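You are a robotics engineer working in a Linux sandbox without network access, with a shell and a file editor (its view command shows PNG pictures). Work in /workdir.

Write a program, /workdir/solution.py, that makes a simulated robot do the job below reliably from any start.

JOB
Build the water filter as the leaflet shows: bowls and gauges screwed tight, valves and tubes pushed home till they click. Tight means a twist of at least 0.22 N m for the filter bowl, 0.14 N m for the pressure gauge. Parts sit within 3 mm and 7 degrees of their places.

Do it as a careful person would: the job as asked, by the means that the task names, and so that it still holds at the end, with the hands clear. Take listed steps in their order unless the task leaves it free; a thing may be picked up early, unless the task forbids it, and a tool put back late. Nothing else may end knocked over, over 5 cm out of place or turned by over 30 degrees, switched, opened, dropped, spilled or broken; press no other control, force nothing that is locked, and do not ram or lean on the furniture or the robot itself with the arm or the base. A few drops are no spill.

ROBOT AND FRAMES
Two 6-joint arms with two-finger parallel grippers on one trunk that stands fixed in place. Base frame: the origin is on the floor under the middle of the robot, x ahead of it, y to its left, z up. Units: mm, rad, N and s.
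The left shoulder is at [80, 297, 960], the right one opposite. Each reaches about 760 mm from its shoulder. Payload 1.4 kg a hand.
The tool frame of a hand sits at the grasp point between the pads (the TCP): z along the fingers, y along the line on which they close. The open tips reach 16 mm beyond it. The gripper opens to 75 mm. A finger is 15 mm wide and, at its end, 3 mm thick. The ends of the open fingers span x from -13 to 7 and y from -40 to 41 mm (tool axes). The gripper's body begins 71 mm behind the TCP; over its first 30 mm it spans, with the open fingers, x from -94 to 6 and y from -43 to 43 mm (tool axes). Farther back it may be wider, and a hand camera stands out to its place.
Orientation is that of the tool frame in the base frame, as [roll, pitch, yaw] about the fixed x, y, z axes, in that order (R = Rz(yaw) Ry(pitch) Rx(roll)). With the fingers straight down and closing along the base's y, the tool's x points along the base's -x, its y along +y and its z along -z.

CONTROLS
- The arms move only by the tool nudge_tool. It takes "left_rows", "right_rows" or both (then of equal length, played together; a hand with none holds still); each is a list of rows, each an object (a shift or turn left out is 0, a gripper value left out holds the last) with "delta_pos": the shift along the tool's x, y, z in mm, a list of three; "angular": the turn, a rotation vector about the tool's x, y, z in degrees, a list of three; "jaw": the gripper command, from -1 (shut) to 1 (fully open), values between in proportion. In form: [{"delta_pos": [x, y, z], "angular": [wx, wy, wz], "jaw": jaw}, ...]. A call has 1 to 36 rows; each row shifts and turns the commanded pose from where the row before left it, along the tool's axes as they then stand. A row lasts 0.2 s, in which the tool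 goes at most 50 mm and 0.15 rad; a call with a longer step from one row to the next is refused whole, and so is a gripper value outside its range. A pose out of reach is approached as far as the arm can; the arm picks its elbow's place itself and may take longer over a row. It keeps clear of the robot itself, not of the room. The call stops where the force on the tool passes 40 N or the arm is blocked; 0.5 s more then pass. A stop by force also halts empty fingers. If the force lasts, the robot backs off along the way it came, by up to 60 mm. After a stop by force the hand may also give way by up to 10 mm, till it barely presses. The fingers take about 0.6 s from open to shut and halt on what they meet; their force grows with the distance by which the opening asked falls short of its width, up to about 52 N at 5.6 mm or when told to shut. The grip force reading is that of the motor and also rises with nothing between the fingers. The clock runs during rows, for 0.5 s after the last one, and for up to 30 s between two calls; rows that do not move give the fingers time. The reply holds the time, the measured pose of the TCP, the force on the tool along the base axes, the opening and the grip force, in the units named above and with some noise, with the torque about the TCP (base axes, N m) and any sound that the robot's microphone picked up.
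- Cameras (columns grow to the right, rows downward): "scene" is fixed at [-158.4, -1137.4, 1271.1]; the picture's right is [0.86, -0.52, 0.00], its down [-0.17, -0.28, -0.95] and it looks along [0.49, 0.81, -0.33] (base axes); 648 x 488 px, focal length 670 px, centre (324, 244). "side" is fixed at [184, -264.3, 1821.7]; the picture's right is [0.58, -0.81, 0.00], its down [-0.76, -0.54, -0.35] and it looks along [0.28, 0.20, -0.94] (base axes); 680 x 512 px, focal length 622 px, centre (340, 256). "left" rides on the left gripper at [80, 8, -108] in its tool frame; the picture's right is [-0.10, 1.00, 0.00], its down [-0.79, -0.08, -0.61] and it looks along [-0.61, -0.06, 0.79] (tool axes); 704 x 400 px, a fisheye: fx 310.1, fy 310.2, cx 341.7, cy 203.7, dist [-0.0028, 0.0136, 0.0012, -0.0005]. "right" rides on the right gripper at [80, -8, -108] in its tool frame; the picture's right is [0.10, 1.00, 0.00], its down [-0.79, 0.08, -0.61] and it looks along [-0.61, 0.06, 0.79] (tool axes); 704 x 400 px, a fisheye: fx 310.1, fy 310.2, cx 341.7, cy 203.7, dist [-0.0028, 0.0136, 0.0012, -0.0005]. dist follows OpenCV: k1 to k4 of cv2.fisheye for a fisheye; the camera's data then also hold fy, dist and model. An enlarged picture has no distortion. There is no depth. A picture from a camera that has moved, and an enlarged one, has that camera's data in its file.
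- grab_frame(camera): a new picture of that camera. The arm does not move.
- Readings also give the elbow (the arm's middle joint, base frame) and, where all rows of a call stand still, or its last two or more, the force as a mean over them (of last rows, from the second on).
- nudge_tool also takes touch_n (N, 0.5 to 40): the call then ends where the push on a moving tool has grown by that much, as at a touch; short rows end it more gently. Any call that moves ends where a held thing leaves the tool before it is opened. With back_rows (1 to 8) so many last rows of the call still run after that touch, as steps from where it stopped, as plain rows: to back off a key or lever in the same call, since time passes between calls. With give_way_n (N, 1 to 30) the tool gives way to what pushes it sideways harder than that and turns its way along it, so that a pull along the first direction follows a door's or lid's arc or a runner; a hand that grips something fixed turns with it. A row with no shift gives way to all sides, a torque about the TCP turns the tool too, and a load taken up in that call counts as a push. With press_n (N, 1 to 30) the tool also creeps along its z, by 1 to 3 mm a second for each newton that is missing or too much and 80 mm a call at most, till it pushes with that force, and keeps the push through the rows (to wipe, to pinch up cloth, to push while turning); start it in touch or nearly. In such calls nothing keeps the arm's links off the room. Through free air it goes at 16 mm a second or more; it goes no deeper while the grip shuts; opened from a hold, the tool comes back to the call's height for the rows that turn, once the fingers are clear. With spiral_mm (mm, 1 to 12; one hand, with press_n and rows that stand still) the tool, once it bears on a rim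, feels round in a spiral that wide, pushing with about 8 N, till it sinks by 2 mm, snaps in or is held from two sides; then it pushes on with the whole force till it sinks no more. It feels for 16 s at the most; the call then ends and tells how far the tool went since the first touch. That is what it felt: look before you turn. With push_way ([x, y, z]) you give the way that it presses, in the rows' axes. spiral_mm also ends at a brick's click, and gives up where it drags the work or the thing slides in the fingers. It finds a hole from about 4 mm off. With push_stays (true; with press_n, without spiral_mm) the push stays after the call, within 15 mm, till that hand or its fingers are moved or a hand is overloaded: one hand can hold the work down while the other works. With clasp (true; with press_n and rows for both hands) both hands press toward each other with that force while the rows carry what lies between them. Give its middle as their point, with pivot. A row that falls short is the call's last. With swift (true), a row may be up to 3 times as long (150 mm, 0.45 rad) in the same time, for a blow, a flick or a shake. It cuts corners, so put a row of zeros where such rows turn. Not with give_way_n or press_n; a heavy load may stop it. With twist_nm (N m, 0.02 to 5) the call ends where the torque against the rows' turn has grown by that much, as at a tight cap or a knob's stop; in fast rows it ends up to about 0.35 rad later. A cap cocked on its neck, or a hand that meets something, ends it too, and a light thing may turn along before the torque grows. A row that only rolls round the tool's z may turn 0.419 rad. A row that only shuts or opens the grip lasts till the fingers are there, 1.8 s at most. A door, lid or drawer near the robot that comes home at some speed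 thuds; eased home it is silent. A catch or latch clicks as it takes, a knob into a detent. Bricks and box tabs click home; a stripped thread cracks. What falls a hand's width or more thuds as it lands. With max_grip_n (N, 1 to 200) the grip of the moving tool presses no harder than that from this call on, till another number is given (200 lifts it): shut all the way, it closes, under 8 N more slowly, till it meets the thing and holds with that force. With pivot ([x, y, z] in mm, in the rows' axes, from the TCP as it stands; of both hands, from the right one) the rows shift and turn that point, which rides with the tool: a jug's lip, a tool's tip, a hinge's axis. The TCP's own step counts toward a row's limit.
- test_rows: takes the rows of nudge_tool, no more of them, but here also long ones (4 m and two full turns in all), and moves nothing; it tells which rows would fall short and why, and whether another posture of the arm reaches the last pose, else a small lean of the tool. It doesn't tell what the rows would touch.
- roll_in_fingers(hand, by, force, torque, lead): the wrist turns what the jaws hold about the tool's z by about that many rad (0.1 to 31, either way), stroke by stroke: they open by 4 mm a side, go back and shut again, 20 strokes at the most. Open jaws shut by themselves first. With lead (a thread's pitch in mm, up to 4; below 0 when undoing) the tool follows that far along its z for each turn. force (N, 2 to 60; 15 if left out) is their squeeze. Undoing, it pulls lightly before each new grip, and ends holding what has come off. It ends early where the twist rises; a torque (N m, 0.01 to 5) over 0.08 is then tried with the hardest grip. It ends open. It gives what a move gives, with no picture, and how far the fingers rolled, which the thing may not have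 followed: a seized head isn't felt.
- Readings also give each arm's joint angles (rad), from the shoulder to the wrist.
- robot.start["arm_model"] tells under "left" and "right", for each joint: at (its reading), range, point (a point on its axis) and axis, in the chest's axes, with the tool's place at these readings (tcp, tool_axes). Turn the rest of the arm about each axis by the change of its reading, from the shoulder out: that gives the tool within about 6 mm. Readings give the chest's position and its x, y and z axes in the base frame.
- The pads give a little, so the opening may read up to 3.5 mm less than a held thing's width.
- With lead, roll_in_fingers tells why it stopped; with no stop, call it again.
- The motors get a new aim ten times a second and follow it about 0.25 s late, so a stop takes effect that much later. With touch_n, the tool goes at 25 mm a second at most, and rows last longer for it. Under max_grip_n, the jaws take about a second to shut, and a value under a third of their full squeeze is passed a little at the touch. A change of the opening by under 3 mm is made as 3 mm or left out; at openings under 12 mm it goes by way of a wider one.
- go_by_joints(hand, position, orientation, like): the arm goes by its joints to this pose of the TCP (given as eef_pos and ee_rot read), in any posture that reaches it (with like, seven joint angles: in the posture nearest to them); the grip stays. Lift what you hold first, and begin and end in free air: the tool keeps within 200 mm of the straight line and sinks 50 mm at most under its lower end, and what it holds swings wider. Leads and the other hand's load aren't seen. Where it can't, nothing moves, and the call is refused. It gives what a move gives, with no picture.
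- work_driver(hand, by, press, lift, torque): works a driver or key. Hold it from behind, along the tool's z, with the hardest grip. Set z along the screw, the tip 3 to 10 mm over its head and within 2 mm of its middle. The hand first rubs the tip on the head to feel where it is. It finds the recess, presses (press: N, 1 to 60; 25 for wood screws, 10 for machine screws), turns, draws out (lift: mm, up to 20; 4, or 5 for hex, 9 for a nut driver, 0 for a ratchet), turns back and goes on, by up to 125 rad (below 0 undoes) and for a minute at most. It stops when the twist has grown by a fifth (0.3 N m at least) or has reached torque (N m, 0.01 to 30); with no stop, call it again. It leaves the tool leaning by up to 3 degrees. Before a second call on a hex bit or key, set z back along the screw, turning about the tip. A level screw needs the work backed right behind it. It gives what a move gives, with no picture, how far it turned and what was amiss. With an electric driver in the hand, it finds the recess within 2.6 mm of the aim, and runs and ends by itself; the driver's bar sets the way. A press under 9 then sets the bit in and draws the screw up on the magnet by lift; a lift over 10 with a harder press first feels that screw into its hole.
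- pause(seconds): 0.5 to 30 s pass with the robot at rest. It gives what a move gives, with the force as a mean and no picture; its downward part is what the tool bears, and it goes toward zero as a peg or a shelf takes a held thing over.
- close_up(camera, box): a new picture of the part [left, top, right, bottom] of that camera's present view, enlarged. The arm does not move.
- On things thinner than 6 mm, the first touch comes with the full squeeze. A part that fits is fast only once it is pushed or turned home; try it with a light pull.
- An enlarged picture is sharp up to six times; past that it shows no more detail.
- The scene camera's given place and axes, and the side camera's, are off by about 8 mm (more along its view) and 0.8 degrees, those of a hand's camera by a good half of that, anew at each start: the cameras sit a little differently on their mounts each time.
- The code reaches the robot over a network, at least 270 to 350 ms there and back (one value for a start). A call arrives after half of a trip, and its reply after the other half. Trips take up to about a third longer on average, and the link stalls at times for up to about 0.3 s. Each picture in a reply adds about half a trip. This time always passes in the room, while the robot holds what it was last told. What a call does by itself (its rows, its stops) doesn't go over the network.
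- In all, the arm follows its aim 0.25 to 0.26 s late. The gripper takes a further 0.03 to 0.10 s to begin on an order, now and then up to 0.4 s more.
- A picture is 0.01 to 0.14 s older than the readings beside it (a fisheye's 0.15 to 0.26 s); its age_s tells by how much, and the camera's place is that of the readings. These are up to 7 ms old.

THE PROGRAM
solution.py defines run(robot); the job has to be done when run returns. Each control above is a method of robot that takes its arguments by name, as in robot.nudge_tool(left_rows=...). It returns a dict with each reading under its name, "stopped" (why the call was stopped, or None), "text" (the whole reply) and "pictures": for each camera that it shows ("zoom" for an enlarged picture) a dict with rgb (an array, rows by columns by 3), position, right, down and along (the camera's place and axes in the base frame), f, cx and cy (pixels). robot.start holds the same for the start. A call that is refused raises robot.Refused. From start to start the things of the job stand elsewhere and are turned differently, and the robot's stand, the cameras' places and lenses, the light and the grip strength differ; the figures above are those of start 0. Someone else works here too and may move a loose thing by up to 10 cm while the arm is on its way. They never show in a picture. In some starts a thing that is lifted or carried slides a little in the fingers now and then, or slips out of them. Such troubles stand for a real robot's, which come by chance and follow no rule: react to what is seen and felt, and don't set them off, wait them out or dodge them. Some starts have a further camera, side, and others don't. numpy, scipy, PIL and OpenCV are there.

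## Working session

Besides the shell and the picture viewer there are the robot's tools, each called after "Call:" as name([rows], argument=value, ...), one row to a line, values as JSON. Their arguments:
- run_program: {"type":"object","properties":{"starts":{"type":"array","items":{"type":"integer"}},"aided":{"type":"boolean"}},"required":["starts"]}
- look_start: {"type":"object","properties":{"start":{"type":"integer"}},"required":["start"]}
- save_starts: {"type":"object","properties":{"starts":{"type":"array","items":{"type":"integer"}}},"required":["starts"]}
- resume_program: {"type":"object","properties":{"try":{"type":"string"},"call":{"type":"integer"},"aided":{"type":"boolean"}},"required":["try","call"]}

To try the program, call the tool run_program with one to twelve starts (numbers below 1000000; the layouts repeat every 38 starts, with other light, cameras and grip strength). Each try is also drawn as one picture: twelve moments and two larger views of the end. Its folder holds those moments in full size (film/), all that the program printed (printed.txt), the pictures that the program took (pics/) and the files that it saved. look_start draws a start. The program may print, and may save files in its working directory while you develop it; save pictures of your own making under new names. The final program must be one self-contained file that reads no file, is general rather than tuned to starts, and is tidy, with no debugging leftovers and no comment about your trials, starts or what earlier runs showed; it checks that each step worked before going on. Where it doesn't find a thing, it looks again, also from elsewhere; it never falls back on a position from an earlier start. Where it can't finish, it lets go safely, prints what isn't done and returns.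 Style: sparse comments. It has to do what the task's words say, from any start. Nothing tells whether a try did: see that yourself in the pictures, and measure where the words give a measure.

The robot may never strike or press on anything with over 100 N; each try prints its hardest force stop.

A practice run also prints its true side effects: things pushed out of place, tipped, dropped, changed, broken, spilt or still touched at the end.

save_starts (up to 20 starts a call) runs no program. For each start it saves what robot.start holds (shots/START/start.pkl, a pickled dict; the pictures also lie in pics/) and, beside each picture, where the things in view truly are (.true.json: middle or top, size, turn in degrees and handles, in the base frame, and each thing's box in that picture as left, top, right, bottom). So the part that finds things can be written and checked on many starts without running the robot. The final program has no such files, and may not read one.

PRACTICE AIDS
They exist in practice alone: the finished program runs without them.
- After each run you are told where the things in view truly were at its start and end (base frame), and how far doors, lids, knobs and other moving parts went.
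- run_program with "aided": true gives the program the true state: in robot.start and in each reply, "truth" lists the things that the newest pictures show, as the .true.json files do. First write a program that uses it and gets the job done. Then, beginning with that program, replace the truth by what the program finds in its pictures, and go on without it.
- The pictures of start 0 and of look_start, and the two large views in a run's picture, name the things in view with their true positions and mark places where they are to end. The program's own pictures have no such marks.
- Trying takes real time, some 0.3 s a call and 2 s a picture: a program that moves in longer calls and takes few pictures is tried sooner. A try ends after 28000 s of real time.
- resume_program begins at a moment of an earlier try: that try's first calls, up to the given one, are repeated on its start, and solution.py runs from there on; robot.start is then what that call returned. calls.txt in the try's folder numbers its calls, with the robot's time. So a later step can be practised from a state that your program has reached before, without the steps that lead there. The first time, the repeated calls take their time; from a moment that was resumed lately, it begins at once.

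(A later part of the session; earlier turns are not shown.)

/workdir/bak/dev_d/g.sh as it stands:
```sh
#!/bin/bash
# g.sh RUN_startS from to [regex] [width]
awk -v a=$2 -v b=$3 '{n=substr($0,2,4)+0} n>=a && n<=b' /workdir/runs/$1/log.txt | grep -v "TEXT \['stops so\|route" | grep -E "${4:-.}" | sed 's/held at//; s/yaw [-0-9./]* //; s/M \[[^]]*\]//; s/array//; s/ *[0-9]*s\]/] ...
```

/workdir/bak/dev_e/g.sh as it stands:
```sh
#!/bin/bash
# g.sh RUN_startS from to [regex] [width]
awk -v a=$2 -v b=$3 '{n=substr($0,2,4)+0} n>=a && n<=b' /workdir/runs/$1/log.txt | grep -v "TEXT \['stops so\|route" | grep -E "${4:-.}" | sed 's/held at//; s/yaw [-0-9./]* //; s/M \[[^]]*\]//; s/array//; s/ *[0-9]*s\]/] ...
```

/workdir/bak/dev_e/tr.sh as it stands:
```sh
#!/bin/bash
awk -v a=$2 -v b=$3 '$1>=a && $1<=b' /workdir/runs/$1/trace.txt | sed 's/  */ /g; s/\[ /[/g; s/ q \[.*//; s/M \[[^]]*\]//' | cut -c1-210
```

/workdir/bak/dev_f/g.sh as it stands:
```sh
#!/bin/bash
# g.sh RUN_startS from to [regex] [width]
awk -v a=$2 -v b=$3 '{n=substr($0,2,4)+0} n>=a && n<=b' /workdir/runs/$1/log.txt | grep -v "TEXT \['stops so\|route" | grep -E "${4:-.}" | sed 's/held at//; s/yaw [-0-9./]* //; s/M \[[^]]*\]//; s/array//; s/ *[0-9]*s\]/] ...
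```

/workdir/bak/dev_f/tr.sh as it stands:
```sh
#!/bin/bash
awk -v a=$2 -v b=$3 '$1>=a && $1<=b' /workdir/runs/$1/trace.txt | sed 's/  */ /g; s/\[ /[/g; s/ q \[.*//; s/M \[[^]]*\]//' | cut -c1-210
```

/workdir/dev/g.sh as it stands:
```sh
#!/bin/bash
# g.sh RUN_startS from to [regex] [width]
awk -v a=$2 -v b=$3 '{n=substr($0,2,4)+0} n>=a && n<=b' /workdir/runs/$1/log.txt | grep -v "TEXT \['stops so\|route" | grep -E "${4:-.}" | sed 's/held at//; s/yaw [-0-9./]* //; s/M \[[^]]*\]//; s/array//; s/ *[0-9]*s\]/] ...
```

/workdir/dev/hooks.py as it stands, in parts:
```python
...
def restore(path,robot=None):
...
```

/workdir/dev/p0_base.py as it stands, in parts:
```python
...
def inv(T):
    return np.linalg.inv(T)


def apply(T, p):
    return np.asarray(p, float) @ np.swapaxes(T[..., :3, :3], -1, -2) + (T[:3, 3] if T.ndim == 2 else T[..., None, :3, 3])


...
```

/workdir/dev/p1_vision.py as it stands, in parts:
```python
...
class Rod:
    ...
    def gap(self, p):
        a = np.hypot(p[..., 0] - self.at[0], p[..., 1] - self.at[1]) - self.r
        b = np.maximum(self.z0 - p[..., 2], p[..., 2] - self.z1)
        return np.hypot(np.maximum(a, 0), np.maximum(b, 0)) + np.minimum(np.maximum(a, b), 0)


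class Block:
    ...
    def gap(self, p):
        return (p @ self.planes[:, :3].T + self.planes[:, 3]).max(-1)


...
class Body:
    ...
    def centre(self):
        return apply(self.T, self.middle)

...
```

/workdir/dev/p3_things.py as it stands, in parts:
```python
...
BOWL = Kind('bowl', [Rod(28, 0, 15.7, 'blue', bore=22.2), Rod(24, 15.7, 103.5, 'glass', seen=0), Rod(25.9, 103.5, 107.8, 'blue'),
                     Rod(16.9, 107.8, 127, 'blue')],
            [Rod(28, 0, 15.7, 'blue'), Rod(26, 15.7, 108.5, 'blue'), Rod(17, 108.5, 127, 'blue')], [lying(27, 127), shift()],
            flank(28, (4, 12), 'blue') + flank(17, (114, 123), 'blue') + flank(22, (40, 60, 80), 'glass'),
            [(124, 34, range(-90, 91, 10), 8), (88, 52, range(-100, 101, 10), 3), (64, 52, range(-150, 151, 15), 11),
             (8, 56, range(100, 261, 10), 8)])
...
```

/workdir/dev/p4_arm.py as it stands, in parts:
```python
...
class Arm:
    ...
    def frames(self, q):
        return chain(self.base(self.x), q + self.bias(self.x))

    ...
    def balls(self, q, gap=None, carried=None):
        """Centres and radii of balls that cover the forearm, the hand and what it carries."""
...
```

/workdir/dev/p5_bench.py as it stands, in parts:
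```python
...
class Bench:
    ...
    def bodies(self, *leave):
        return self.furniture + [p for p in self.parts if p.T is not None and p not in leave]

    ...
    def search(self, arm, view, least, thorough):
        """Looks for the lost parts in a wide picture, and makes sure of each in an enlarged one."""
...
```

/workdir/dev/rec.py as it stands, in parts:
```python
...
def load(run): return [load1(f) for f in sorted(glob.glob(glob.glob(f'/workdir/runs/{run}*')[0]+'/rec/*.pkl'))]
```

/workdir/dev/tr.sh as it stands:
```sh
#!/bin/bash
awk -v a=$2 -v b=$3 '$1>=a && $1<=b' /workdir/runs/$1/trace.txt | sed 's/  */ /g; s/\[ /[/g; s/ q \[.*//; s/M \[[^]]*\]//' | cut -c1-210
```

```bash
cd /workdir; echo 115a; dev/g.sh 059_start115 136 150; dev/tr.sh 059_start115 138 148; echo 115b; dev/g.sh 059_start115 1375 1390; dev/tr.sh 059_start115 1379 1388; echo 122;  dev/g.sh 059_start122 236 262; dev/tr.sh 059_start122 250 260
```

```text
115a
[ 139] see_held 0.9856115107913669 [ 6.1 -78. 51.9] lean [-0.6 0.6] err [ 1.1 -0. -1.1] tilt 0.8/1
[ 140] peck [-0.3 0.4 3. -0.7 -0.6 0. ] el 0.54 F [-6.2 3.1 1.8] gap 55.0 grip 22.5
[ 142] see_held 0.9736842105263158 [ 7.3 -79.4 43.7] lean [-9.3 5.8] err [-0.2 0.9 -3.3] tilt 11.0/12
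[ 144] see_held 1.0 [ 6.1 -78.7 54.1] lean [-11.3 7. ] err [ 1.5 -0.3 -0.9] tilt 13.4/14
[ 146] TROUBLE Trouble the hand is held back
138 l hop<settle<align 7 at [4.9 -77.4 64.8] moved [-1. 0.8 -6.8 0.1 0.2 0. ] short [2.8 -1.1 1.8 -0.1 -0.6 0.3] F [2.3 -2.2 -0.9]  gap 55.0 grip 21.8 room 6.3
140 l hop<enter<fit_gasket 11 at [5.3 -77.7 56.1] moved [-0.9 0.3 -13.6 -0.3 -0.3 -0. ] short [3.8 -1.7 -1.4 0.3 -0.2 0.3] F [-6.2 3.1 1.8]  gap 55.0 grip 22.5 room 6.4
141 l relax<enter<fit_gasket 2 at [5.1 -77.7 56.2] moved [-0.3 0. 0.2 -0.1 -0.1 0. ] short [0.5 0.3 -0.2 0.1 0.1 0. ] F [7.8 -3.9 2.8]  gap 55.0 grip 21.5 room 6.5
143 l follow<line<enter 5 at [2.6 -76.6 66.5] moved [-1.2 0.6 10. 0.1 0.2 -0. ] short [-0.3 0.1 -1. 0.2 0.2 0. ] F [-10.1 5.6 1. ]  gap 55.0 grip 21.2 room 6.9
145 l follow<line<settle 11 at [-7.6 -71. 63.7] moved [-10.3 5.6 -2.8 1.5 2.9 -0.1] short [-35.1 22.2 -6.2 5.9 8.8 -0.1] F [-2.6 1.3 -1.7]  gap 55.0 grip 21.7 room 7.4
146 l relax<ease<settle 2 at [-8.5 -70.6 62.7] moved [-0.9 0.4 -0.9 0.1 0.1 0.1] short [0.8 0.5 -0.3 -0. 0. 0. ] F [-4.2 2. -1.7]  gap 55.0 grip 22.0 room 7.6
147 l relax<let_go<withdraw 2 at [-9. -70.2 62.7] moved [-0.5 0.4 -0.1 -0. -0. -0. ] short [0.2 -0.8 0.1 0. -0. -0. ] F [10.5 -5.5 2.1]  gap 55.0 grip 22.4 room 7.8
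148 l relax<let_go<withdraw 2 at [-43.8 -49.7 58.4] moved [-34.8 20.5 -4.3 4.8 8.2 0. ] short [36.1 -21.3 5. -5. -8.5 -0. ] F [-8.1 5.2 0.5]  gap 69.1 grip 0.1 room 10.7
115b
[1375] check inlet valve True [0. 0. 0. 0. 0. 0.] TRUE [-37. 148. 58.] tilt 0 want [-32.7 148. 58. ]
[1375] plan outlet valve at [ -71. -129. 9.] c12.1 right h42 t60 135 rest [-100. -280. 0.] 1 2.0s
[1378] see outlet valve True (([ -70.4, -128.2, 8.5]), 'err [-1.4 -0.5 1.6] tilt 90.0/90')
[1380] see outlet valve True (([ -71.7, -129.3, 8.8]), 'err [-2.7 -1.6 1.8] tilt 90.1/90')
[1381] see outlet valve True (([ -71.7, -129.3, 8.8]), 'err [-2.8 -1.6 1.8] tilt 90.1/90')
[1386] TROUBLE Trouble the hand is held back
[1390] plan outlet valve at [ -72. -129. 9.] c14.1 right h42 t-90 315 rest [-106. -280. 13.] 0 7.0s
1379 r follow<travel<take 35 at [-92.9 -174.6 61.5] moved [-3.5 -58.9 -80.9 -19.9 -58.2 152.6] short [0.6 1.8 -0.5 1. 0.4 -0.4] F [-1. 0.9 2.2]  gap 40.3 grip 0.0 room 20.5
1382 r follow<line<settle 7 at [-84.8 -161.7 34.2] moved [8.1 12.9 -27.4 0.5 -0.8 -0.5] short [2.6 1.7 0.3 0.1 -0.4 -0.4] F [-1.5 -0.8 2.2]  gap 40.3 grip 0.0 room 4.2
1383 r hop<settle<reach_in 8 at [-85.3 -159.5 32.7] moved [3.1 3.6 -7.3 -0. 0.1 -0.1] short [2.7 0.4 1. 0. -0.6 -0.5] F [-3.5 -2.2 2.4]  gap 40.3 grip 0.2 room 4.7
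1384 r follow<line<settle 4 at [-84.4 -154.1 23.5] moved [0.9 5.4 -9.2 0.4 0.4 0.1] short [5.4 1.8 -1.6 -0.4 -1. -0.7] F [-7.5 -6.8 10.2]  gap 40.3 grip 0.8 room 3.9
1385 r hop<settle<reach_in 8 at [-83.7 -152.6 22.5] moved [1.4 3.1 -5.9 0.4 0.7 0.1] short [3.5 1.2 -0. -0. -1. -0.5] F [-10.2 -10.8 14.4]  gap 39.8 grip 0.1 room 3.4
1386 r relax<ease<settle 2 at [-83.9 -152.7 22.6] moved [-0.2 -0.1 0. -0. 0. 0. ] short [0.2 0.2 -0.3 0. 0. 0. ] F [-1.8 -6.6 10.7]  gap 39.8 grip 0.0 room 3.7
1387 l relax<back_off<withdraw 2 at [-326.8 365.7 360.1] moved [-0.1 -0.2 0.2 -0. -0. 0.1] short [0. 0.3 -0.2 -0.1 -0.1 -0. ] F [-1.4 -1.3 -3.6]  gap 38.7 grip 0.0 room 25.0
1388 r relax<back_off<withdraw 2 at [-83.9 -152.7 22.6] moved [0. 0. 0. 0. 0. 0.] short [0. 0. 0. 0. 0. 0.] F [-2. -8.5 10. ]  gap 39.8 grip 0.0 room 3.7
122
[ 237] check polishing cartridge True [0. 0. 0. 0. 0. 0.] TRUE [ 9. -80. 92.] tilt 0 want [ 8.5 -80. 91.9]
[ 237] plan bowl at [-191. -196. 28.] c4.0 right h88 t80 352 seat 0.6s
[ 239] see bowl False 
[ 239] see bowl True (([-190.9, -196.2, 27.1]), 'err [-0.9 -0.1 0.1] tilt 91.5/91')
[ 241] see bowl False 
[ 241] TROUBLE Trouble the bowl is not as it was
[ 249] see bowl True (([-137.4, -175.4, 26.9]), 'err [ 1.5 -0.2 -0.2] tilt 91.7/91')
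[ 249] plan bowl at [-137. -175. 27.] c7.6 right h88 t90 15 seat 0.5s
[ 251] see bowl True (([ -63.8, -253.1, 26.3]), 'err [ 1.6 -1.3 -0.7] tilt 90.4/91')
[ 251] see bowl True (([-137.4, -175.6, 26.8]), 'err [ 1.5 -0.4 -0.3] tilt 91.6/91')
[ 253] see bowl True (([-139.1, -175. , 27.2]), 'err [-0.2 0.1 0.2] tilt 92.3/91')
[ 254] see bowl True (([-139.1, -175.1, 27.3]), 'err [-0.2 0.1 0.3] tilt 92.5/91')
[ 256] NUDGED filter bowl [ -65. -251. 27.] by [0. 0. 0.] tilt 91
[ 257] NUDGED filter bowl [ -65. -251. 27.] by [-8. 3. 0.] tilt 91
[ 258] TROUBLE Trouble the hand is held back
[ 261] NUDGED filter bowl [ -73. -248. 27.] by [ 4. -1. 0.] tilt 91
[ 262] plan bowl at [-139. -175. 27.] c9.0 right h88 t90 352 seat 0.7s
250 r follow<travel<face 10 at [-137.1 -178.1 133.7] moved [125.1 42.5 -100.5 -5.8 1.6 40.4] short [1.6 -0.3 -2. -0.5 0.1 0.5] F [0.2 -0.2 1.6]  gap 65.2 grip 0.0 room 25.0
252 r follow<travel<take 9 at [-109.8 -181.8 75.5] moved [27.1 -3.7 -58.4 12.3 9.4 -28.7] short [-0.6 1.5 -0.9 0.6 0.3 -0.5] F [-8.3 0.8 0.5]  gap 65.2 grip 0.0 room 25.0
255 r follow<line<settle 7 at [-112.1 -176.6 42.4] moved [-2.5 5.2 -32.8 -0. 0.3 -0.5] short [0.6 2.2 -1.2 0.7 0.1 -0.4] F [-0.9 -0.6 2.2]  gap 65.2 grip 0.1 room 7.4
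256 r hop<settle<reach_in 9 at [-111.6 -174.4 42.2] moved [0.7 1.7 -8.3 0.2 0. -0.1] short [0.1 2.3 -1. 0.2 -0.4 -0.3] F [-1.2 -1.1 2.2]  gap 65.2 grip 0.1 room 7.0
257 r follow<line<settle 4 at [-124. -169.2 36.9] moved [-12.4 5.1 -5.3 0. 2.3 -0.5] short [11.1 -0. -9.7 0.3 -2.7 0.2] F [-6.4 -0.4 13.9]  gap 65.0 grip 0.0 room 9.0
258 r relax<ease<settle 2 at [-124.1 -169.2 36.9] moved [-0.1 0.1 -0. 0. -0.1 -0. ] short [-0.1 0.5 -0.3 -0. 0.1 0.1] F [0.1 -0.1 11.1]  gap 64.8 grip 0.0 room 9.2
259 l relax<back_off<withdraw 2 at [-333.1 569.1 362.1] moved [0.2 0.2 0. 0. -0. 0.1] short [-0.5 -0. -0. -0. -0. 0. ] F [-2.1 -1. -3.5]  gap 48.1 grip 0.1 room 25.0
260 r relax<back_off<withdraw 2 at [-124. -169.2 37. ] moved [0.1 -0.1 0.1 0. -0. 0. ] short [-0.1 0.4 -0.1 0. -0. -0. ] F [-4.5 0.6 11.3]  gap 65.0 grip 0.1 room 9.2
```

```bash
cd /workdir; awk '{n=substr($0,2,4)+0} n>=143 && n<=152' runs/059_start115/log.txt | cut -c1-400; awk '$1>=143 && $1<=150' runs/059_start115/trace.txt | sed 's/ at \[.* q \[/ q [/'; sed -n '144,149p' runs/059_start115/calls.txt | cut -c1-700
```

```text
[ 144   271s]    see_held 1.0 held at [  6.1 -78.7  54.1] lean [-11.3   7. ] err [ 1.5 -0.3 -0.9] yaw 148/-30.0 tilt 13.4/14
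[ 146   275s] TROUBLE Trouble the hand is held back
143 l follow<line<enter 5 q [-0.54  1.25  0.54  0.87  0.01 -0.02]
145 l follow<line<settle 11 q [-0.54  1.28  0.48  0.96  0.   -0.02]
146 l relax<ease<settle 2 q [-0.54  1.27  0.5   0.96  0.   -0.02]
147 l relax<let_go<withdraw 2 q [-0.54  1.26  0.52  0.95  0.   -0.02]
148 l relax<let_go<withdraw 2 q [-0.54  1.26  0.52  1.11  0.   -0.02]
149 l follow<line<let_go 8 q [-0.54  1.2   0.47  1.24  0.   -0.02]
150 l relax<back_off<withdraw 2 q [-0.54  1.21  0.45  1.24  0.   -0.02]
144 280.3 s close_up
145 283.6 s nudge_tool
146 284.9 s nudge_tool
147 286.1 s nudge_tool
148 287.3 s nudge_tool
149 289.8 s nudge_tool
```

```bash
cd /workdir; ls runs/059_start122/state02* ; ls runs/059_start122/rec | sed -n '1,400p' | awk '{n=$1+0} n>245 && n<265' | tr '\n' ' '; cat > /tmp/h2.py <<'E'
import sys; sys.path.insert(0,'/workdir/dev')
from hooks import *
b=restore('/workdir/runs/059_start122/'+sys.argv[1])
a=b.arms[1]
for p in b.parts:
    if p.kind is BOWL and p.T is not None: print(p.centre.round(1),p.T[:3,2].round(2))
for l in open('/workdir/runs/059_start122/trace.txt'):
    if l.startswith(('255 ','256 ','257 ')):
        q=np.array(l.split('q [')[1].rstrip(']\n').split(),float)
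        T=a.frames(q)[-1]; print(T.round(2)[:3])
        c,r=a.balls(q,65.0); loc=apply(inv(T),c)
        for body in b.bodies():
            g=body.gap(c)-r; k=g.argmin()
            if g[k]<20: print(getattr(getattr(body,'kind',None),'name','furn'),body.centre.round(),g[k].round(1),loc[k].round(),c[k].round())
E
OMP_NUM_THREADS=1 python3 /tmp/h2.py $(cd runs/059_start122; ls state026*|head -1); python3 dev/show.py 059_start122 3 0.6 251r 254r 261r
```

```text
runs/059_start122/state0209.pkl
runs/059_start122/state0225.pkl
runs/059_start122/state0237.pkl
runs/059_start122/state0241.pkl
runs/059_start122/state0246.pkl
runs/059_start122/state0258.pkl
runs/059_start122/state0262.pkl
runs/059_start122/state0277.pkl
0248.pkl 0249.pkl 0251.pkl 0253.pkl 0254.pkl 0264.pkl [-139.1 -175.1   27.3] [ 0.98  0.21 -0.04]
[  83.2 -265.5   26.1] [ 0.98 -0.18 -0.03]
[ -63.8 -253.1   26.3] [ 0.37  0.93 -0.01]
[[  -0.98   -0.19   -0.08 -110.58]
 [  -0.2     0.95    0.24 -175.66]
 [   0.04    0.25   -0.97   43.91]]
bowl [-139. -175.   27.] 4.5 [-6. 33. 16.] [-112. -140.   36.]
bowl [ -64. -253.   26.] 8.4 [-38. -34. -22.] [ -66. -205.   55.]
[[  -0.98   -0.19   -0.11 -113.16]
 [  -0.21    0.95    0.25 -169.91]
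 [   0.05    0.26   -0.96   38.95]]
furn [-150.   -0.    6.] 19.9 [ 0. 33. 16.] [-121. -135.   32.]
bowl [-139. -175.   27.] 3.3 [-10. -32.  10.] [ -98. -196.   20.]
bowl [ -64. -253.   26.] 6.7 [-38. -34. -22.] [ -68. -199.   49.]
[[  -0.98   -0.17   -0.14 -125.07]
 [  -0.2     0.95    0.25 -164.72]
 [   0.09    0.27   -0.96   36.7 ]]
furn [-150.   -0.    6.] 17.3 [-6. 32. 16.] [-127. -129.   30.]
bowl [-139. -175.   27.] -3.4 [  6. -32.  10.] [-127. -194.   19.]
bowl [ -64. -253.   26.] 11.6 [-49. -35. -33.] [ -67. -196.   55.]
```

View /tmp/m.png

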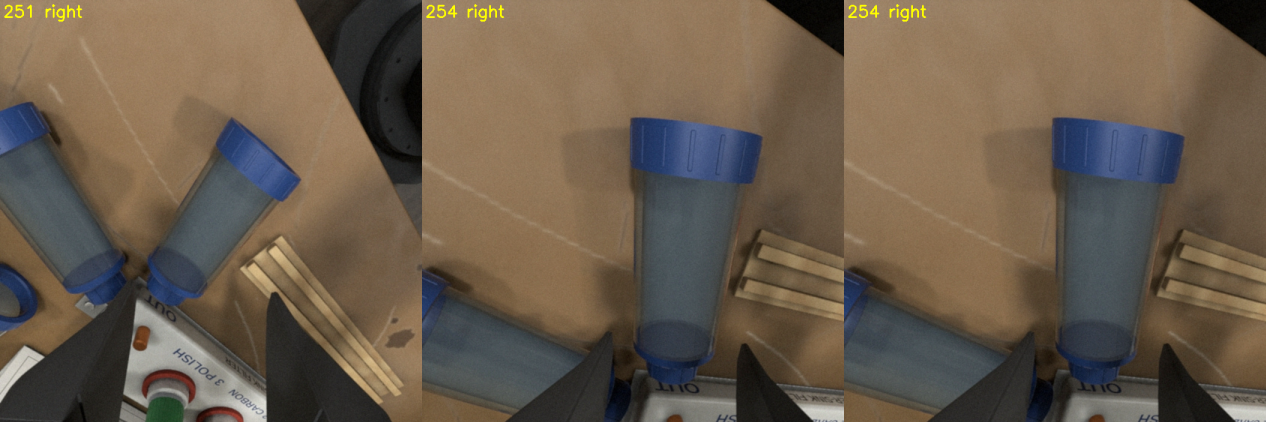

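```bash
cd /workdir; echo 122; dev/g.sh 059_start122 1405 1500 | grep -v "see [a-z ]*True" | cut -c1-130; echo 121; dev/g.sh 059_start121 700 835 "plan|TROUBLE|grip|NUDG|put|see gauge"| cut -c1-130; echo 117; dev/g.sh 059_start117 612 630;
```

```text
122
[1406] check outlet valve True [0. 0. 0. 0. 0. 0.] TRUE [ -37. -148. 58.] tilt 0 want [ -32.7 -148. 58. ]
[1406] plan inlet tube at [ -72. -366. 41.] c4.3 right h62 t40 0 seat 0.4s
[1417] grip F [-1.6 -0.2 1.6] gap 11.2 grip 58.3
[1419] see_held 0.9473684210526315 [ -68.4 -365.4 29.3] lean [-1.5 0.4] err [ 3.6 -0.1 -1.2] tilt 1.6/1
[1423] see_held 0.8902439024390244 [-33.2 150.2 111.4] lean [-0.6 -0.6] err [ 4.4 -1.2 -3.2] tilt 0.9/2
[1423] see_held 0.9024390243902439 [-33.5 150.2 111.6] lean [-1.7 -1. ] err [ 3.4 -1.5 -2.9] tilt 2.0/2
[1425] see_held 0.9259259259259259 [-34.4 149.8 89.7] lean [-0.2 -0. ] err [ 3.4 0.8 -1.8] tilt 0.2/2
[1426] peck [ 5.6 2.5 4.9 0.1 -1.2 0.8] el 1.03 F [3.5 3. 8.4] gap 11.2 grip 58.3
[1428] see_held 0.98 [-25.2 149.6 80.5] lean [-1.2 -0. ] err [ 5. 1.6 -1. ] tilt 1.2/8
[1431] see_held 0.9538461538461539 [-38.7 146.1 109.8] lean [4.4 1. ] err [ 2.2 0.8 -0.9] tilt 4.5/9
[1434] see_held 0.9818181818181818 [-33.5 146.9 90.1] lean [0.3 0.2] err [1.7 1. 0.6] tilt 0.4/5
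[1435] peck [ 3.3 0. 7.1 0.2 -0.7 0.2] el 1.18 F [-0.4 -0.3 8.3] gap 11.2 grip 58.6
[1436] peck [ 3.2 0.2 6.4 0. -1.1 0.3] el 1.18 F [-0.1 0.2 8.9] gap 11.4 grip 58.0
[1437] peck [ 2.4 -0.2 6.5 -0.5 -1. 0.4] el 1.20 F [-0.9 -0.4 8.2] gap 11.4 grip 58.3
[1438] peck [ 3.7 2.6 6.7 0.4 -1.3 -0.2] el 1.18 F [-4. -2.6 3.7] gap 11.2 grip 58.7
[1439] peck [-1.2 2.5 2.7 0.3 -0.1 -0.1] el 1.20 F [-2.3 -0.9 2.4] gap 11.0 grip 58.5
[1441] see_held 0.8372093023255814 [-37.2 147.3 72.5] lean [0.1 0. ] err [ 6.9 2.3 -1. ] tilt 0.1/19
[1441] entered inlet tube 19 calls
[1442] lower to 1.0 got [-1. 2.3 5.8] F [0. 1.2 2.6] gap 11.0 grip 58.4
[1443] push 6 z 71.4 F [-3.6 -2.6 -1.6] gap 11.0 grip 58.1
[1444] push 12 z 69.6 F [ 2.5 2.1 -2. ] gap 11.0 grip 58.3
[1445] push 17 z 68.1 F [ 0.4 0. -3.5] gap 11.0 grip 58.5
[1446] push 22 z 66.6 F [ 7.9 5.7 -0.1] gap 11.0 grip 58.2
[1447] push 27 z 64.8 F [ 3.6 2.2 -0.3] gap 11.0 grip 57.8
[1448] push 32 z 62.4 F [ 1.6 -0.2 -3. ] gap 11.0 grip 58.4
[1449] push 36 z 59.6 F [-0.1 -0.2 -2.4] gap 11.0 grip 57.9
[1449] TROUBLE Trouble the inlet tube does not click
[1456] see_held 0.647887323943662 [ 12.2 -265.9 29.9] lean [ 1.4 -0.2] err [ 9.1 -0. 0.4] tilt 1.4/24
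[1456] see_held 0.9811320754716981 [ -2.2 -265.6 32.2] lean [17.6 -0.7] err [ 5.3 -0.1 0.9] tilt 17.9/24
[1459] lower to -3.0 got [ 3.1 -0.5 -0.3] F [-1.5 0.8 4.8] gap 11.0 grip 57.6
[1462] put inlet tube [ 16.1 -270.5 37.5]
[1463] plan inlet tube at [ 16. -270. 38.] c4.3 right h62 t40 0 seat 0.4s
[1465] see outlet tube False 
[1465] plan inlet tube at [ 9. -270. 37.] c4.3 right h62 t40 0 seat 0.4s
[1475] grip F [-5.7 1.4 1.6] gap 11.6 grip 57.6
[1477] see_held 0.9259259259259259 [ 11.8 -271. 23.5] lean [-1.8 -0.5] err [ 3.7 -0.4 -2.1] tilt 1.9/0
[1480] see_held 0.9459459459459459 [-32.8 148.2 112.6] lean [0.1 0.3] err [ 3.2 2.4 -2.9] tilt 0.3/2
[1482] see_held 0.9807692307692307 [-34.7 149.8 90.1] lean [ 0.1 -0.2] err [ 2.3 2.7 -2.4] tilt 0.2/2
[1483] peck [ 2.9 4.3 4.1 0.7 -0.7 0.4] el 1.11 F [-3.4 -3.2 3.6] gap 11.6 grip 57.7
[1485] see_held 0.9318181818181818 [-29.9 152.1 75.6] lean [-0.6 -0.6] err [ 2.7 2.7 -1.9] tilt 0.9/2
[1485] entered inlet tube 6 calls
[1486] lower to 1.0 got [ 2.7 3.8 -0.9] F [9.2 4.5 0.7] gap 11.6 grip 57.6
[1487] push 6 z 63.4 F [-6.8 -5.4 -0.1] gap 11.6 grip 56.9
[1488] push 12 z 64.5 F [-8.6 -4.9 -0.9] gap 11.6 grip 58.1
[1489] push 17 z 63.9 F [1.1 0.8 1.4] gap 11.6 grip 57.4
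[1490] TEXT ['heard: snap'] {'heard': 'snap'}
[1490] push 22 z 62.6 F [-8.5 -4.2 -2.6] gap 11.6 grip 57.6
[1496] check inlet tube True [0. 0. 0. 0. 0. 0.] TRUE [-33. 148. 102.] tilt 0 want [-32.7 148. 101.5]
[1496] plan outlet tube at [ -15. -366. 41.] c3.0 right h62 t20 337 seat 0.5s
121
[ 701] see gauge True (([ 97.1, 365.6, 14.2]), 'err [-1.9 0.6 -1.3] tilt 0.7/0')
[ 705] grip F [-8.3 0.4 3.3] gap 38.8 grip 49.5
[ 708] TROUBLE Trouble the gauge slipped out of the fingers
[ 709] NUDGED pressure gauge [ 78. 331. 18.] by [2. 1. 0.] tilt 59
[ 714] see gauge False 
[ 717] see gauge False 
[ 720] see gauge False 
[ 733] see gauge True (([ 72.9, 345.6, 15. ]), 'err [-7.1 13.5 -1.5] tilt 0.7/59')
[ 733] plan gauge at [ 73. 346. 15.] c3.1 left h26 t50 0 seat 0.2s
[ 735] see gauge False 
[ 738] see gauge False 
[ 738] TROUBLE Trouble the gauge is not as it was
[ 744] see gauge False 
[ 747] see gauge False 
[ 750] see gauge False 
[ 751] see gauge False 
[ 764] see gauge False 
[ 767] see gauge False 
[ 770] see gauge False 
[ 776] see gauge False 
[ 784] see gauge False 
[ 787] see gauge False 
[ 802] see gauge False 
[ 803] see gauge False 
[ 806] see gauge False 
[ 809] see gauge True (([ 72.6, 336.2, 15.4]), 'err [-7.4 4.2 -1.1] tilt 0.2/59')
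[ 809] plan gauge at [ 73. 336. 15.] c5.8 left h26 t35 22 rest [-93. 270. 0.] 1 0.9s
[ 811] see gauge True (([ 71.9, 344.7, 15.2]), 'err [-8.1 12.7 -1.3] tilt 0.0/59')
[ 811] plan gauge at [ 72. 345. 15.] c5.8 left h26 t30 345 rest [-93. 270. 0.] 1 0.8s
[ 813] see gauge True (([ 72.6, 345.8, 14.9]), 'err [-7.4 13.8 -1.6] tilt 0.1/59')
[ 816] see gauge True (([ 74. , 338.6, 15.1]), 'err [-6. 6.7 -1.4] tilt 0.4/59')
[ 818] see gauge True (([ 74. , 338.2, 15.3]), 'err [-6. 6.2 -1.2] tilt 0.7/59')
[ 823] grip F [-9.6 1.1 5. ] gap 19.0 grip 50.4
[ 823] TROUBLE Trouble the fingers missed the gauge
[ 834] see gauge False 
117
[ 613] grip F [-2.4 -1.4 1.4] gap 32.9 grip 25.2
[ 614] twist 0.61 F [-4.3 -5.2 1. ] gap 32.5 grip 23.9
[ 621] grip F [-7. -2.3 0.1] gap 32.9 grip 25.3
[ 622] STOP nudge_tool stopped in row 21 (right hand): the held thing left the tool
[ 622] twist 0.00 F [5.3 1.3 2.8] gap 0.0 grip 40.7
[ 624] TROUBLE Trouble the hand was stopped while turning the bowl
[ 628] check bowl True [0. 0. 0. 0. 0. 0.] TRUE [ 8. -80. 100.] tilt 0 want [ 8.5 -80. 99.5]
[ 628] wrench right z [ 0.37 0.78 -0.5 ] span 105 0.3s
```

```bash
cd /workdir; python3 - <<'E'
import glob,re,collections
R=collections.defaultdict(list)
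for f in sorted(glob.glob('runs/059*/log.txt')):
    n=0
    for l in open(f):
        if ' peck ' in l: n+=1
        m=re.search(r'entered ([a-z ]+) \d+',l)
        if m: R[m.group(1).split()[-1]].append(n); n=0
        if 'TROUBLE' in l: n=0
for k,v in R.items(): print(k,v)
E
for d in runs/059*; do grep -E "plan (in|out)let tube|see_held|entered (in|out)let tube" $d/log.txt | awk '/plan (in|out)let tube/{p=$0;n=0} /see_held/&&p{n++; if(n<=6) e[n]=$0} /entered/{match(p,/(left|right) h[0-9]+ t-?[0-9]+ [0-9]+/); printf "%s | ",substr(p,RSTART,RLENGTH); for(i=1;i<=n&&i<=4;i++){match(e[i],/err \[[^]]*\]/); s=substr(e[i],RSTART+4,RLENGTH-4); gsub(/ +/," ",s); match(e[i],/tilt .*/); printf "%s %s; ",s,substr(e[i],RSTART+5)}; print ""; p=""}'; done
```

```text
gasket [1, 4, 1, 1, 1, 1, 1, 1, 1, 1, 1, 1, 1, 1, 1, 1, 1, 1, 1, 2, 1, 1, 4, 1, 1, 1, 2, 1, 1, 1]
cartridge [1, 1, 1, 1, 1, 1, 1, 2, 1, 1, 1, 1, 1, 1, 1, 1, 1, 1, 1, 1, 1, 1, 1, 1, 1, 1, 1, 1, 1, 1]
bowl [1, 1, 1, 1, 1, 1, 1, 1, 1, 1, 1, 1, 1, 3, 1, 1, 1, 1, 1, 1, 2, 1, 1, 1, 1, 1, 1, 1, 2]
gauge [19, 1, 32, 1, 2, 5, 1, 10, 9, 3, 1, 1, 1, 1, 1, 1, 9, 1]
valve [1, 1, 1, 1, 1, 1, 1, 1, 1, 1, 1, 1, 1, 1, 1, 1, 1, 1]
tube [1, 9, 1, 3, 1, 1, 1, 3, 1, 3, 1, 6, 1, 11, 1, 1, 2, 1]
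right h62 t50 0 | [ 2.7 -1.4 1.1] 1.5/0; [2.1 2.1 0.2] 0.8/1; [2.2 1.8 0. ] 0.3/1; [2.6 2.1 0.6] 0.6/0; 
left h62 t70 315 | [ 3.1 -1.3 1.2] 0.9/0; [ 3.1 -1.9 0.5] 0.1/1; [ 2.1 0.8 -0. ] 0.4/1; [4.2 1.1 0. ] 2.7/2; 
right h62 t30 0 | [ 1.6 -1.5 -1. ] 0.9/1; [ 2.6 0.8 -1.3] 0.3/0; [ 2. 0.6 -0.7] 0.2/0; [ 1.9 0.4 -0.8] 0.2/0; 
right h62 t40 0 | [ 2.3 0.2 -0.9] 2.0/0; [3.4 3. 0.5] 0.8/3; [ 2.5 2.5 -1.1] 0.2/2; [ 2. 2.1 -0.4] 1.2/1; 
right h62 t10 0 | [ 0.7 0.4 -0.6] 0.4/1; [1.3 0.7 0.3] 0.6/1; [ 1.4 0.3 -0.1] 0.1/0; [0.4 0.3 0. ] 0.2/0; 
right h62 t60 30 | [0.3 1.1 0.3] 1.5/2; [0.2 1.4 0.4] 0.5/1; [1.4 1. 0.4] 0.7/2; [1.1 0.8 0.4] 0.7/2; 
right h62 t20 0 | [ 2.2 -0.1 0.2] 0.6/1; [ 2. 1.5 -0.9] 0.4/0; [ 1.8 1.4 -0.7] 0.6/0; [ 1.8 0.7 -0.2] 0.3/0; 
right h62 t40 0 | [ 1.9 -1.1 -1. ] 2.2/1; [ 5. -2. -1.2] 1.2/2; [ 2.6 0. -1.3] 0.3/3; [ 2.4 0. -1.4] 0.3/3; 
right h62 t20 0 | [ 1.9 -1.2 0.5] 0.3/1; [ 1.2 -0.1 -0.8] 0.5/1; [ 1.3 -0.1 -0.9] 0.6/1; [ 2.3 0.1 -0.5] 0.3/0; 
right h62 t40 0 | [ 2.3 -0.4 1.2] 0.5/0; [ 3. 0.5 -1.6] 2.2/0; [ 2.4 0.1 -1.8] 0.1/2; [ 1.9 0.2 -1.3] 0.1/2; 
right h62 t20 0 | [ 1.8 -0.9 -0.2] 0.6/1; [1.2 0.5 0.1] 0.7/1; [ 1.6 0.6 -0.3] 0.9/1; [ 2. -0.1 0.2] 0.4/0; 
right h62 t40 0 | [ 3.6 -0.1 -1.2] 1.6/1; [ 4.4 -1.2 -3.2] 0.9/2; [ 3.4 -1.5 -2.9] 2.0/2; [ 3.4 0.8 -1.8] 0.2/2; 
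right h62 t40 0 | [ 3.7 -0.4 -2.1] 1.9/0; [ 3.2 2.4 -2.9] 0.3/2; [ 2.3 2.7 -2.4] 0.2/2; [ 2.7 2.7 -1.9] 0.9/2; 
right h62 t20 337 | [ 2.8 -1.2 0.1] 0.8/1; [ 2.6 -1.1 0.6] 2.1/1; [ 2.4 -0.7 0.1] 1.6/3; [ 2.4 -0.3 -0.1] 0.4/2; 
right h62 t60 30 | [ 1.3 -1. 0.5] 0.5/1; [0.3 1.4 0.8] 0.6/0; [2.1 1.9 0.4] 0.6/1; [ 0.9 1.4 -0.3] 1.0/1; 
right h62 t20 0 | [ 2.2 -0.6 0.5] 0.2/1; [3. 0. 0.2] 0.3/0; [3.1 0.1 0.1] 0.3/0; [ 1.6 0.1 -0.5] 0.4/1; 
right h62 t70 45 | [ 0.1 -1. 0.4] 0.3/0; [2.1 1.3 1.5] 0.6/1; [2.4 1.7 0.4] 0.3/1; [1.6 1.5 0.7] 0.9/0; 
right h62 t30 0 | [ 0.8 -0.5 -0.3] 0.8/0; [ 1.4 0.6 -0.6] 0.2/0; [ 1.4 0.6 -0.5] 0.2/0; [1.5 0.4 0.1] 0.3/0; 
```

```bash
cd /workdir; python3 - <<'E'
import glob,re,json,numpy as np
for name in ('gauge','tube'):
  for f in sorted(glob.glob('runs/05[3-9]*/log.txt')):
    p=None
    for l in open(f):
        m=re.search(r'plan [a-z ]*'+name+r'.* (left|right) (h\d+ t-?\d+ \d+) seat',l)
        if m: p=m.group(1)[0]+' '+m.group(2); n=0; errs=[]; pk=[]
        elif 'plan ' in l or 'TROUBLE' in l: p=None
        if not p: continue
        m=re.search(r'see_held ([\d.]+) held at \[([^]]*)\] lean \[([^]]*)\] err \[([^]]*)\].*tilt ([\d.]+)/(\d+)',l)
        if m and n==0: errs.append((round(float(m.group(1)),2),np.array(m.group(4).split(),float),m.group(6)))
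        m=re.search(r' peck \[([^]]*)\]',l)
        if m: n+=1; pk.append(np.array(m.group(1).split(),float)[:3])
        if 'entered' in l:
            if errs and name=='gauge': print(f[5:17],p,'pecks',n,'err',errs[-1],'last peck',pk[-1])
            p=None
t=json.load(open(sorted(glob.glob('shots/*/pics/*true.json'))[0]))
print([ (x['name'],x.get('size')) for x in (t if isinstance(t,list) else t.get('things',t))])
E
```

```text
055_start44/ l h26 t45 0 pecks 1 err (0.76, array([0. , 0.2, 0.1]), '1') last peck [0.7 0.4 1.4]
055_start44/ r h26 t40 15 pecks 2 err (0.61, array([ 0.7,  1.3, -0.6]), '0') last peck [1.3 0.2 1.2]
055_start46/ l h26 t50 0 pecks 2 err (0.75, array([ 1.6, -1.5, -1.3]), '2') last peck [ 0.8 -0.9  1.1]
055_start46/ r h26 t50 285 pecks 1 err (0.68, array([ 1.1,  1.6, -0.6]), '1') last peck [0.5 0.5 0.9]
055_start76/ l h26 t40 30 pecks 1 err (0.6, array([ 1.1,  0.4, -0.3]), '1') last peck [1.  0.9 1. ]
055_start76/ r h26 t40 60 pecks 10 err (0.56, array([ 0.8,  2.2, -1. ]), '1') last peck [1.5 1.8 3.5]
055_start77/ l h26 t40 0 pecks 1 err (0.61, array([-0.3,  0.4,  0.3]), '0') last peck [-0.8  0.3  1.2]
055_start77/ r h26 t50 30 pecks 1 err (0.74, array([ 1.4, -0.8,  0.6]), '1') last peck [ 0.5 -0.2  1.9]
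055_start78/ r h26 t35 15 pecks 1 err (0.46, array([ 0.2, -0.5, -0.7]), '1') last peck [-0.3 -0.2  1. ]
055_start78/ l h26 t35 0 pecks 1 err (0.53, array([ 0.4, -0.1,  0.2]), '1') last peck [ 0.4 -0.1  1.4]
055_start81/ l h26 t40 0 pecks 10 err (0.62, array([ 0.3,  0. , -0.5]), '1') last peck [-0.1  0.   1.1]
055_start83/ l h26 t50 0 pecks 1 err (0.68, array([ 0.6, -0.2, -0.1]), '0') last peck [-0.  -0.9  1.6]
055_start83/ r h26 t50 45 pecks 1 err (0.76, array([ 0.7,  0.9, -0.2]), '1') last peck [ 0.6 -0.1  1.1]
055_start85/ l h26 t40 30 pecks 1 err (0.64, array([-0.2, -0.4,  0.4]), '1') last peck [ 0.  -0.3  1.4]
055_start85/ r h26 t45 15 pecks 5 err (0.68, array([ 0.2,  0. , -0.1]), '1') last peck [ 1.3 -0.5  1.5]
059_start114 l h26 t40 0 pecks 19 err (0.53, array([ 0.3, -2.3, -0.9]), '1') last peck [0.1 0.8 1.1]
059_start114 r h26 t40 60 pecks 1 err (0.6, array([ 0.9,  1.1, -0.7]), '2') last peck [0.7 1.2 0.9]
059_start115 l h26 t40 15 pecks 32 err (0.53, array([ 1.3, -1. , -0.6]), '2') last peck [2.4 1.6 1.2]
059_start115 r h26 t50 30 pecks 1 err (0.63, array([ 0.1, -1.4, -0. ]), '1') last peck [-1.9 -0.5  1.5]
059_start117 l h26 t35 285 pecks 2 err (0.57, array([ 0.4, -0.7, -0.2]), '2') last peck [-0.9 -2.3  0.9]
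059_start117 r h26 t-25 30 pecks 5 err (0.56, array([1. , 1.3, 3.5]), '1') last peck [-0.6  1.6  4.3]
059_start119 l h26 t45 0 pecks 1 err (0.68, array([ 0.2, -0.6, -0.7]), '1') last peck [-0.2 -0.8  0.8]
059_start119 r h26 t45 45 pecks 10 err (0.66, array([ 0.9,  2. , -0.7]), '0') last peck [0.2 1.1 2.6]
059_start120 l h26 t45 0 pecks 9 err (0.73, array([ 0.6, -1.6, -0.6]), '1') last peck [ 0.7 -1.3  4. ]
059_start120 r h26 t40 15 pecks 3 err (0.57, array([ 0.4,  0.4, -0.6]), '0') last peck [-0.3 -1.3  1.4]
059_start121 r h26 t50 60 pecks 1 err (0.65, array([ 0.1, -0.4, -0.4]), '0') last peck [0.3 0.2 1.1]
059_start121 l h26 t50 337 pecks 1 err (0.7, array([0.5, 0.9, 0.5]), '1') last peck [-0.2 -0.   1.3]
059_start122 l h26 t45 0 pecks 1 err (0.77, array([ 1.5, -0.3, -0.2]), '2') last peck [ 0.9 -1.4  1.8]
059_start122 r h26 t50 285 pecks 1 err (0.64, array([ 0.5,  1.9, -0.9]), '1') last peck [-0.2  1.   1.9]
059_start123 l h26 t40 30 pecks 1 err (0.6, array([-0.1, -0.3,  0.2]), '1') last peck [-0.1 -0.3  1.1]
059_start123 r h26 t45 15 pecks 1 err (0.67, array([ 0.3,  1.3, -0. ]), '1') last peck [0.4 1.2 1.5]
059_start125 l h26 t40 45 pecks 9 err (0.59, array([ 0.9, -1.5, -1.1]), '1') last peck [ 1.  -0.3  2.9]
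059_start125 l h26 t65 278 pecks 1 err (0.61, array([ 1. ,  0.1, -0.6]), '1') last peck [2.1 1.6 1.9]
[('bowl gasket', [56.0, 56.0, 6.0]), ('sediment cartridge', [35.0, 35.0, 85.0]), ('bowl gasket', [56.0, 56.0, 6.0]), ('carbon cartridge', [35.0, 35.0, 85.0]), ('bowl gasket', [56.0, 56.0, 6.0]), ('polishing cartridge', [35.0, 35.0, 85.0]), ('filter bowl', [56.0, 56.0, 127.0]), ('filter bowl', [56.0, 56.0, 127.0]), ('filter bowl', [56.0, 56.0, 127.0]), ('pressure gauge', [40.0, 40.0, 34.0]), ('inlet valve', [26.0, 34.0, 48.0]), ('inlet tube', [13.0, 13.0, 75.0]), ('pressure gauge', [40.0, 40.0, 34.0]), ('outlet valve', [26.0, 34.0, 48.0]), ('outlet tube', [13.0, 13.0, 75.0])]
```

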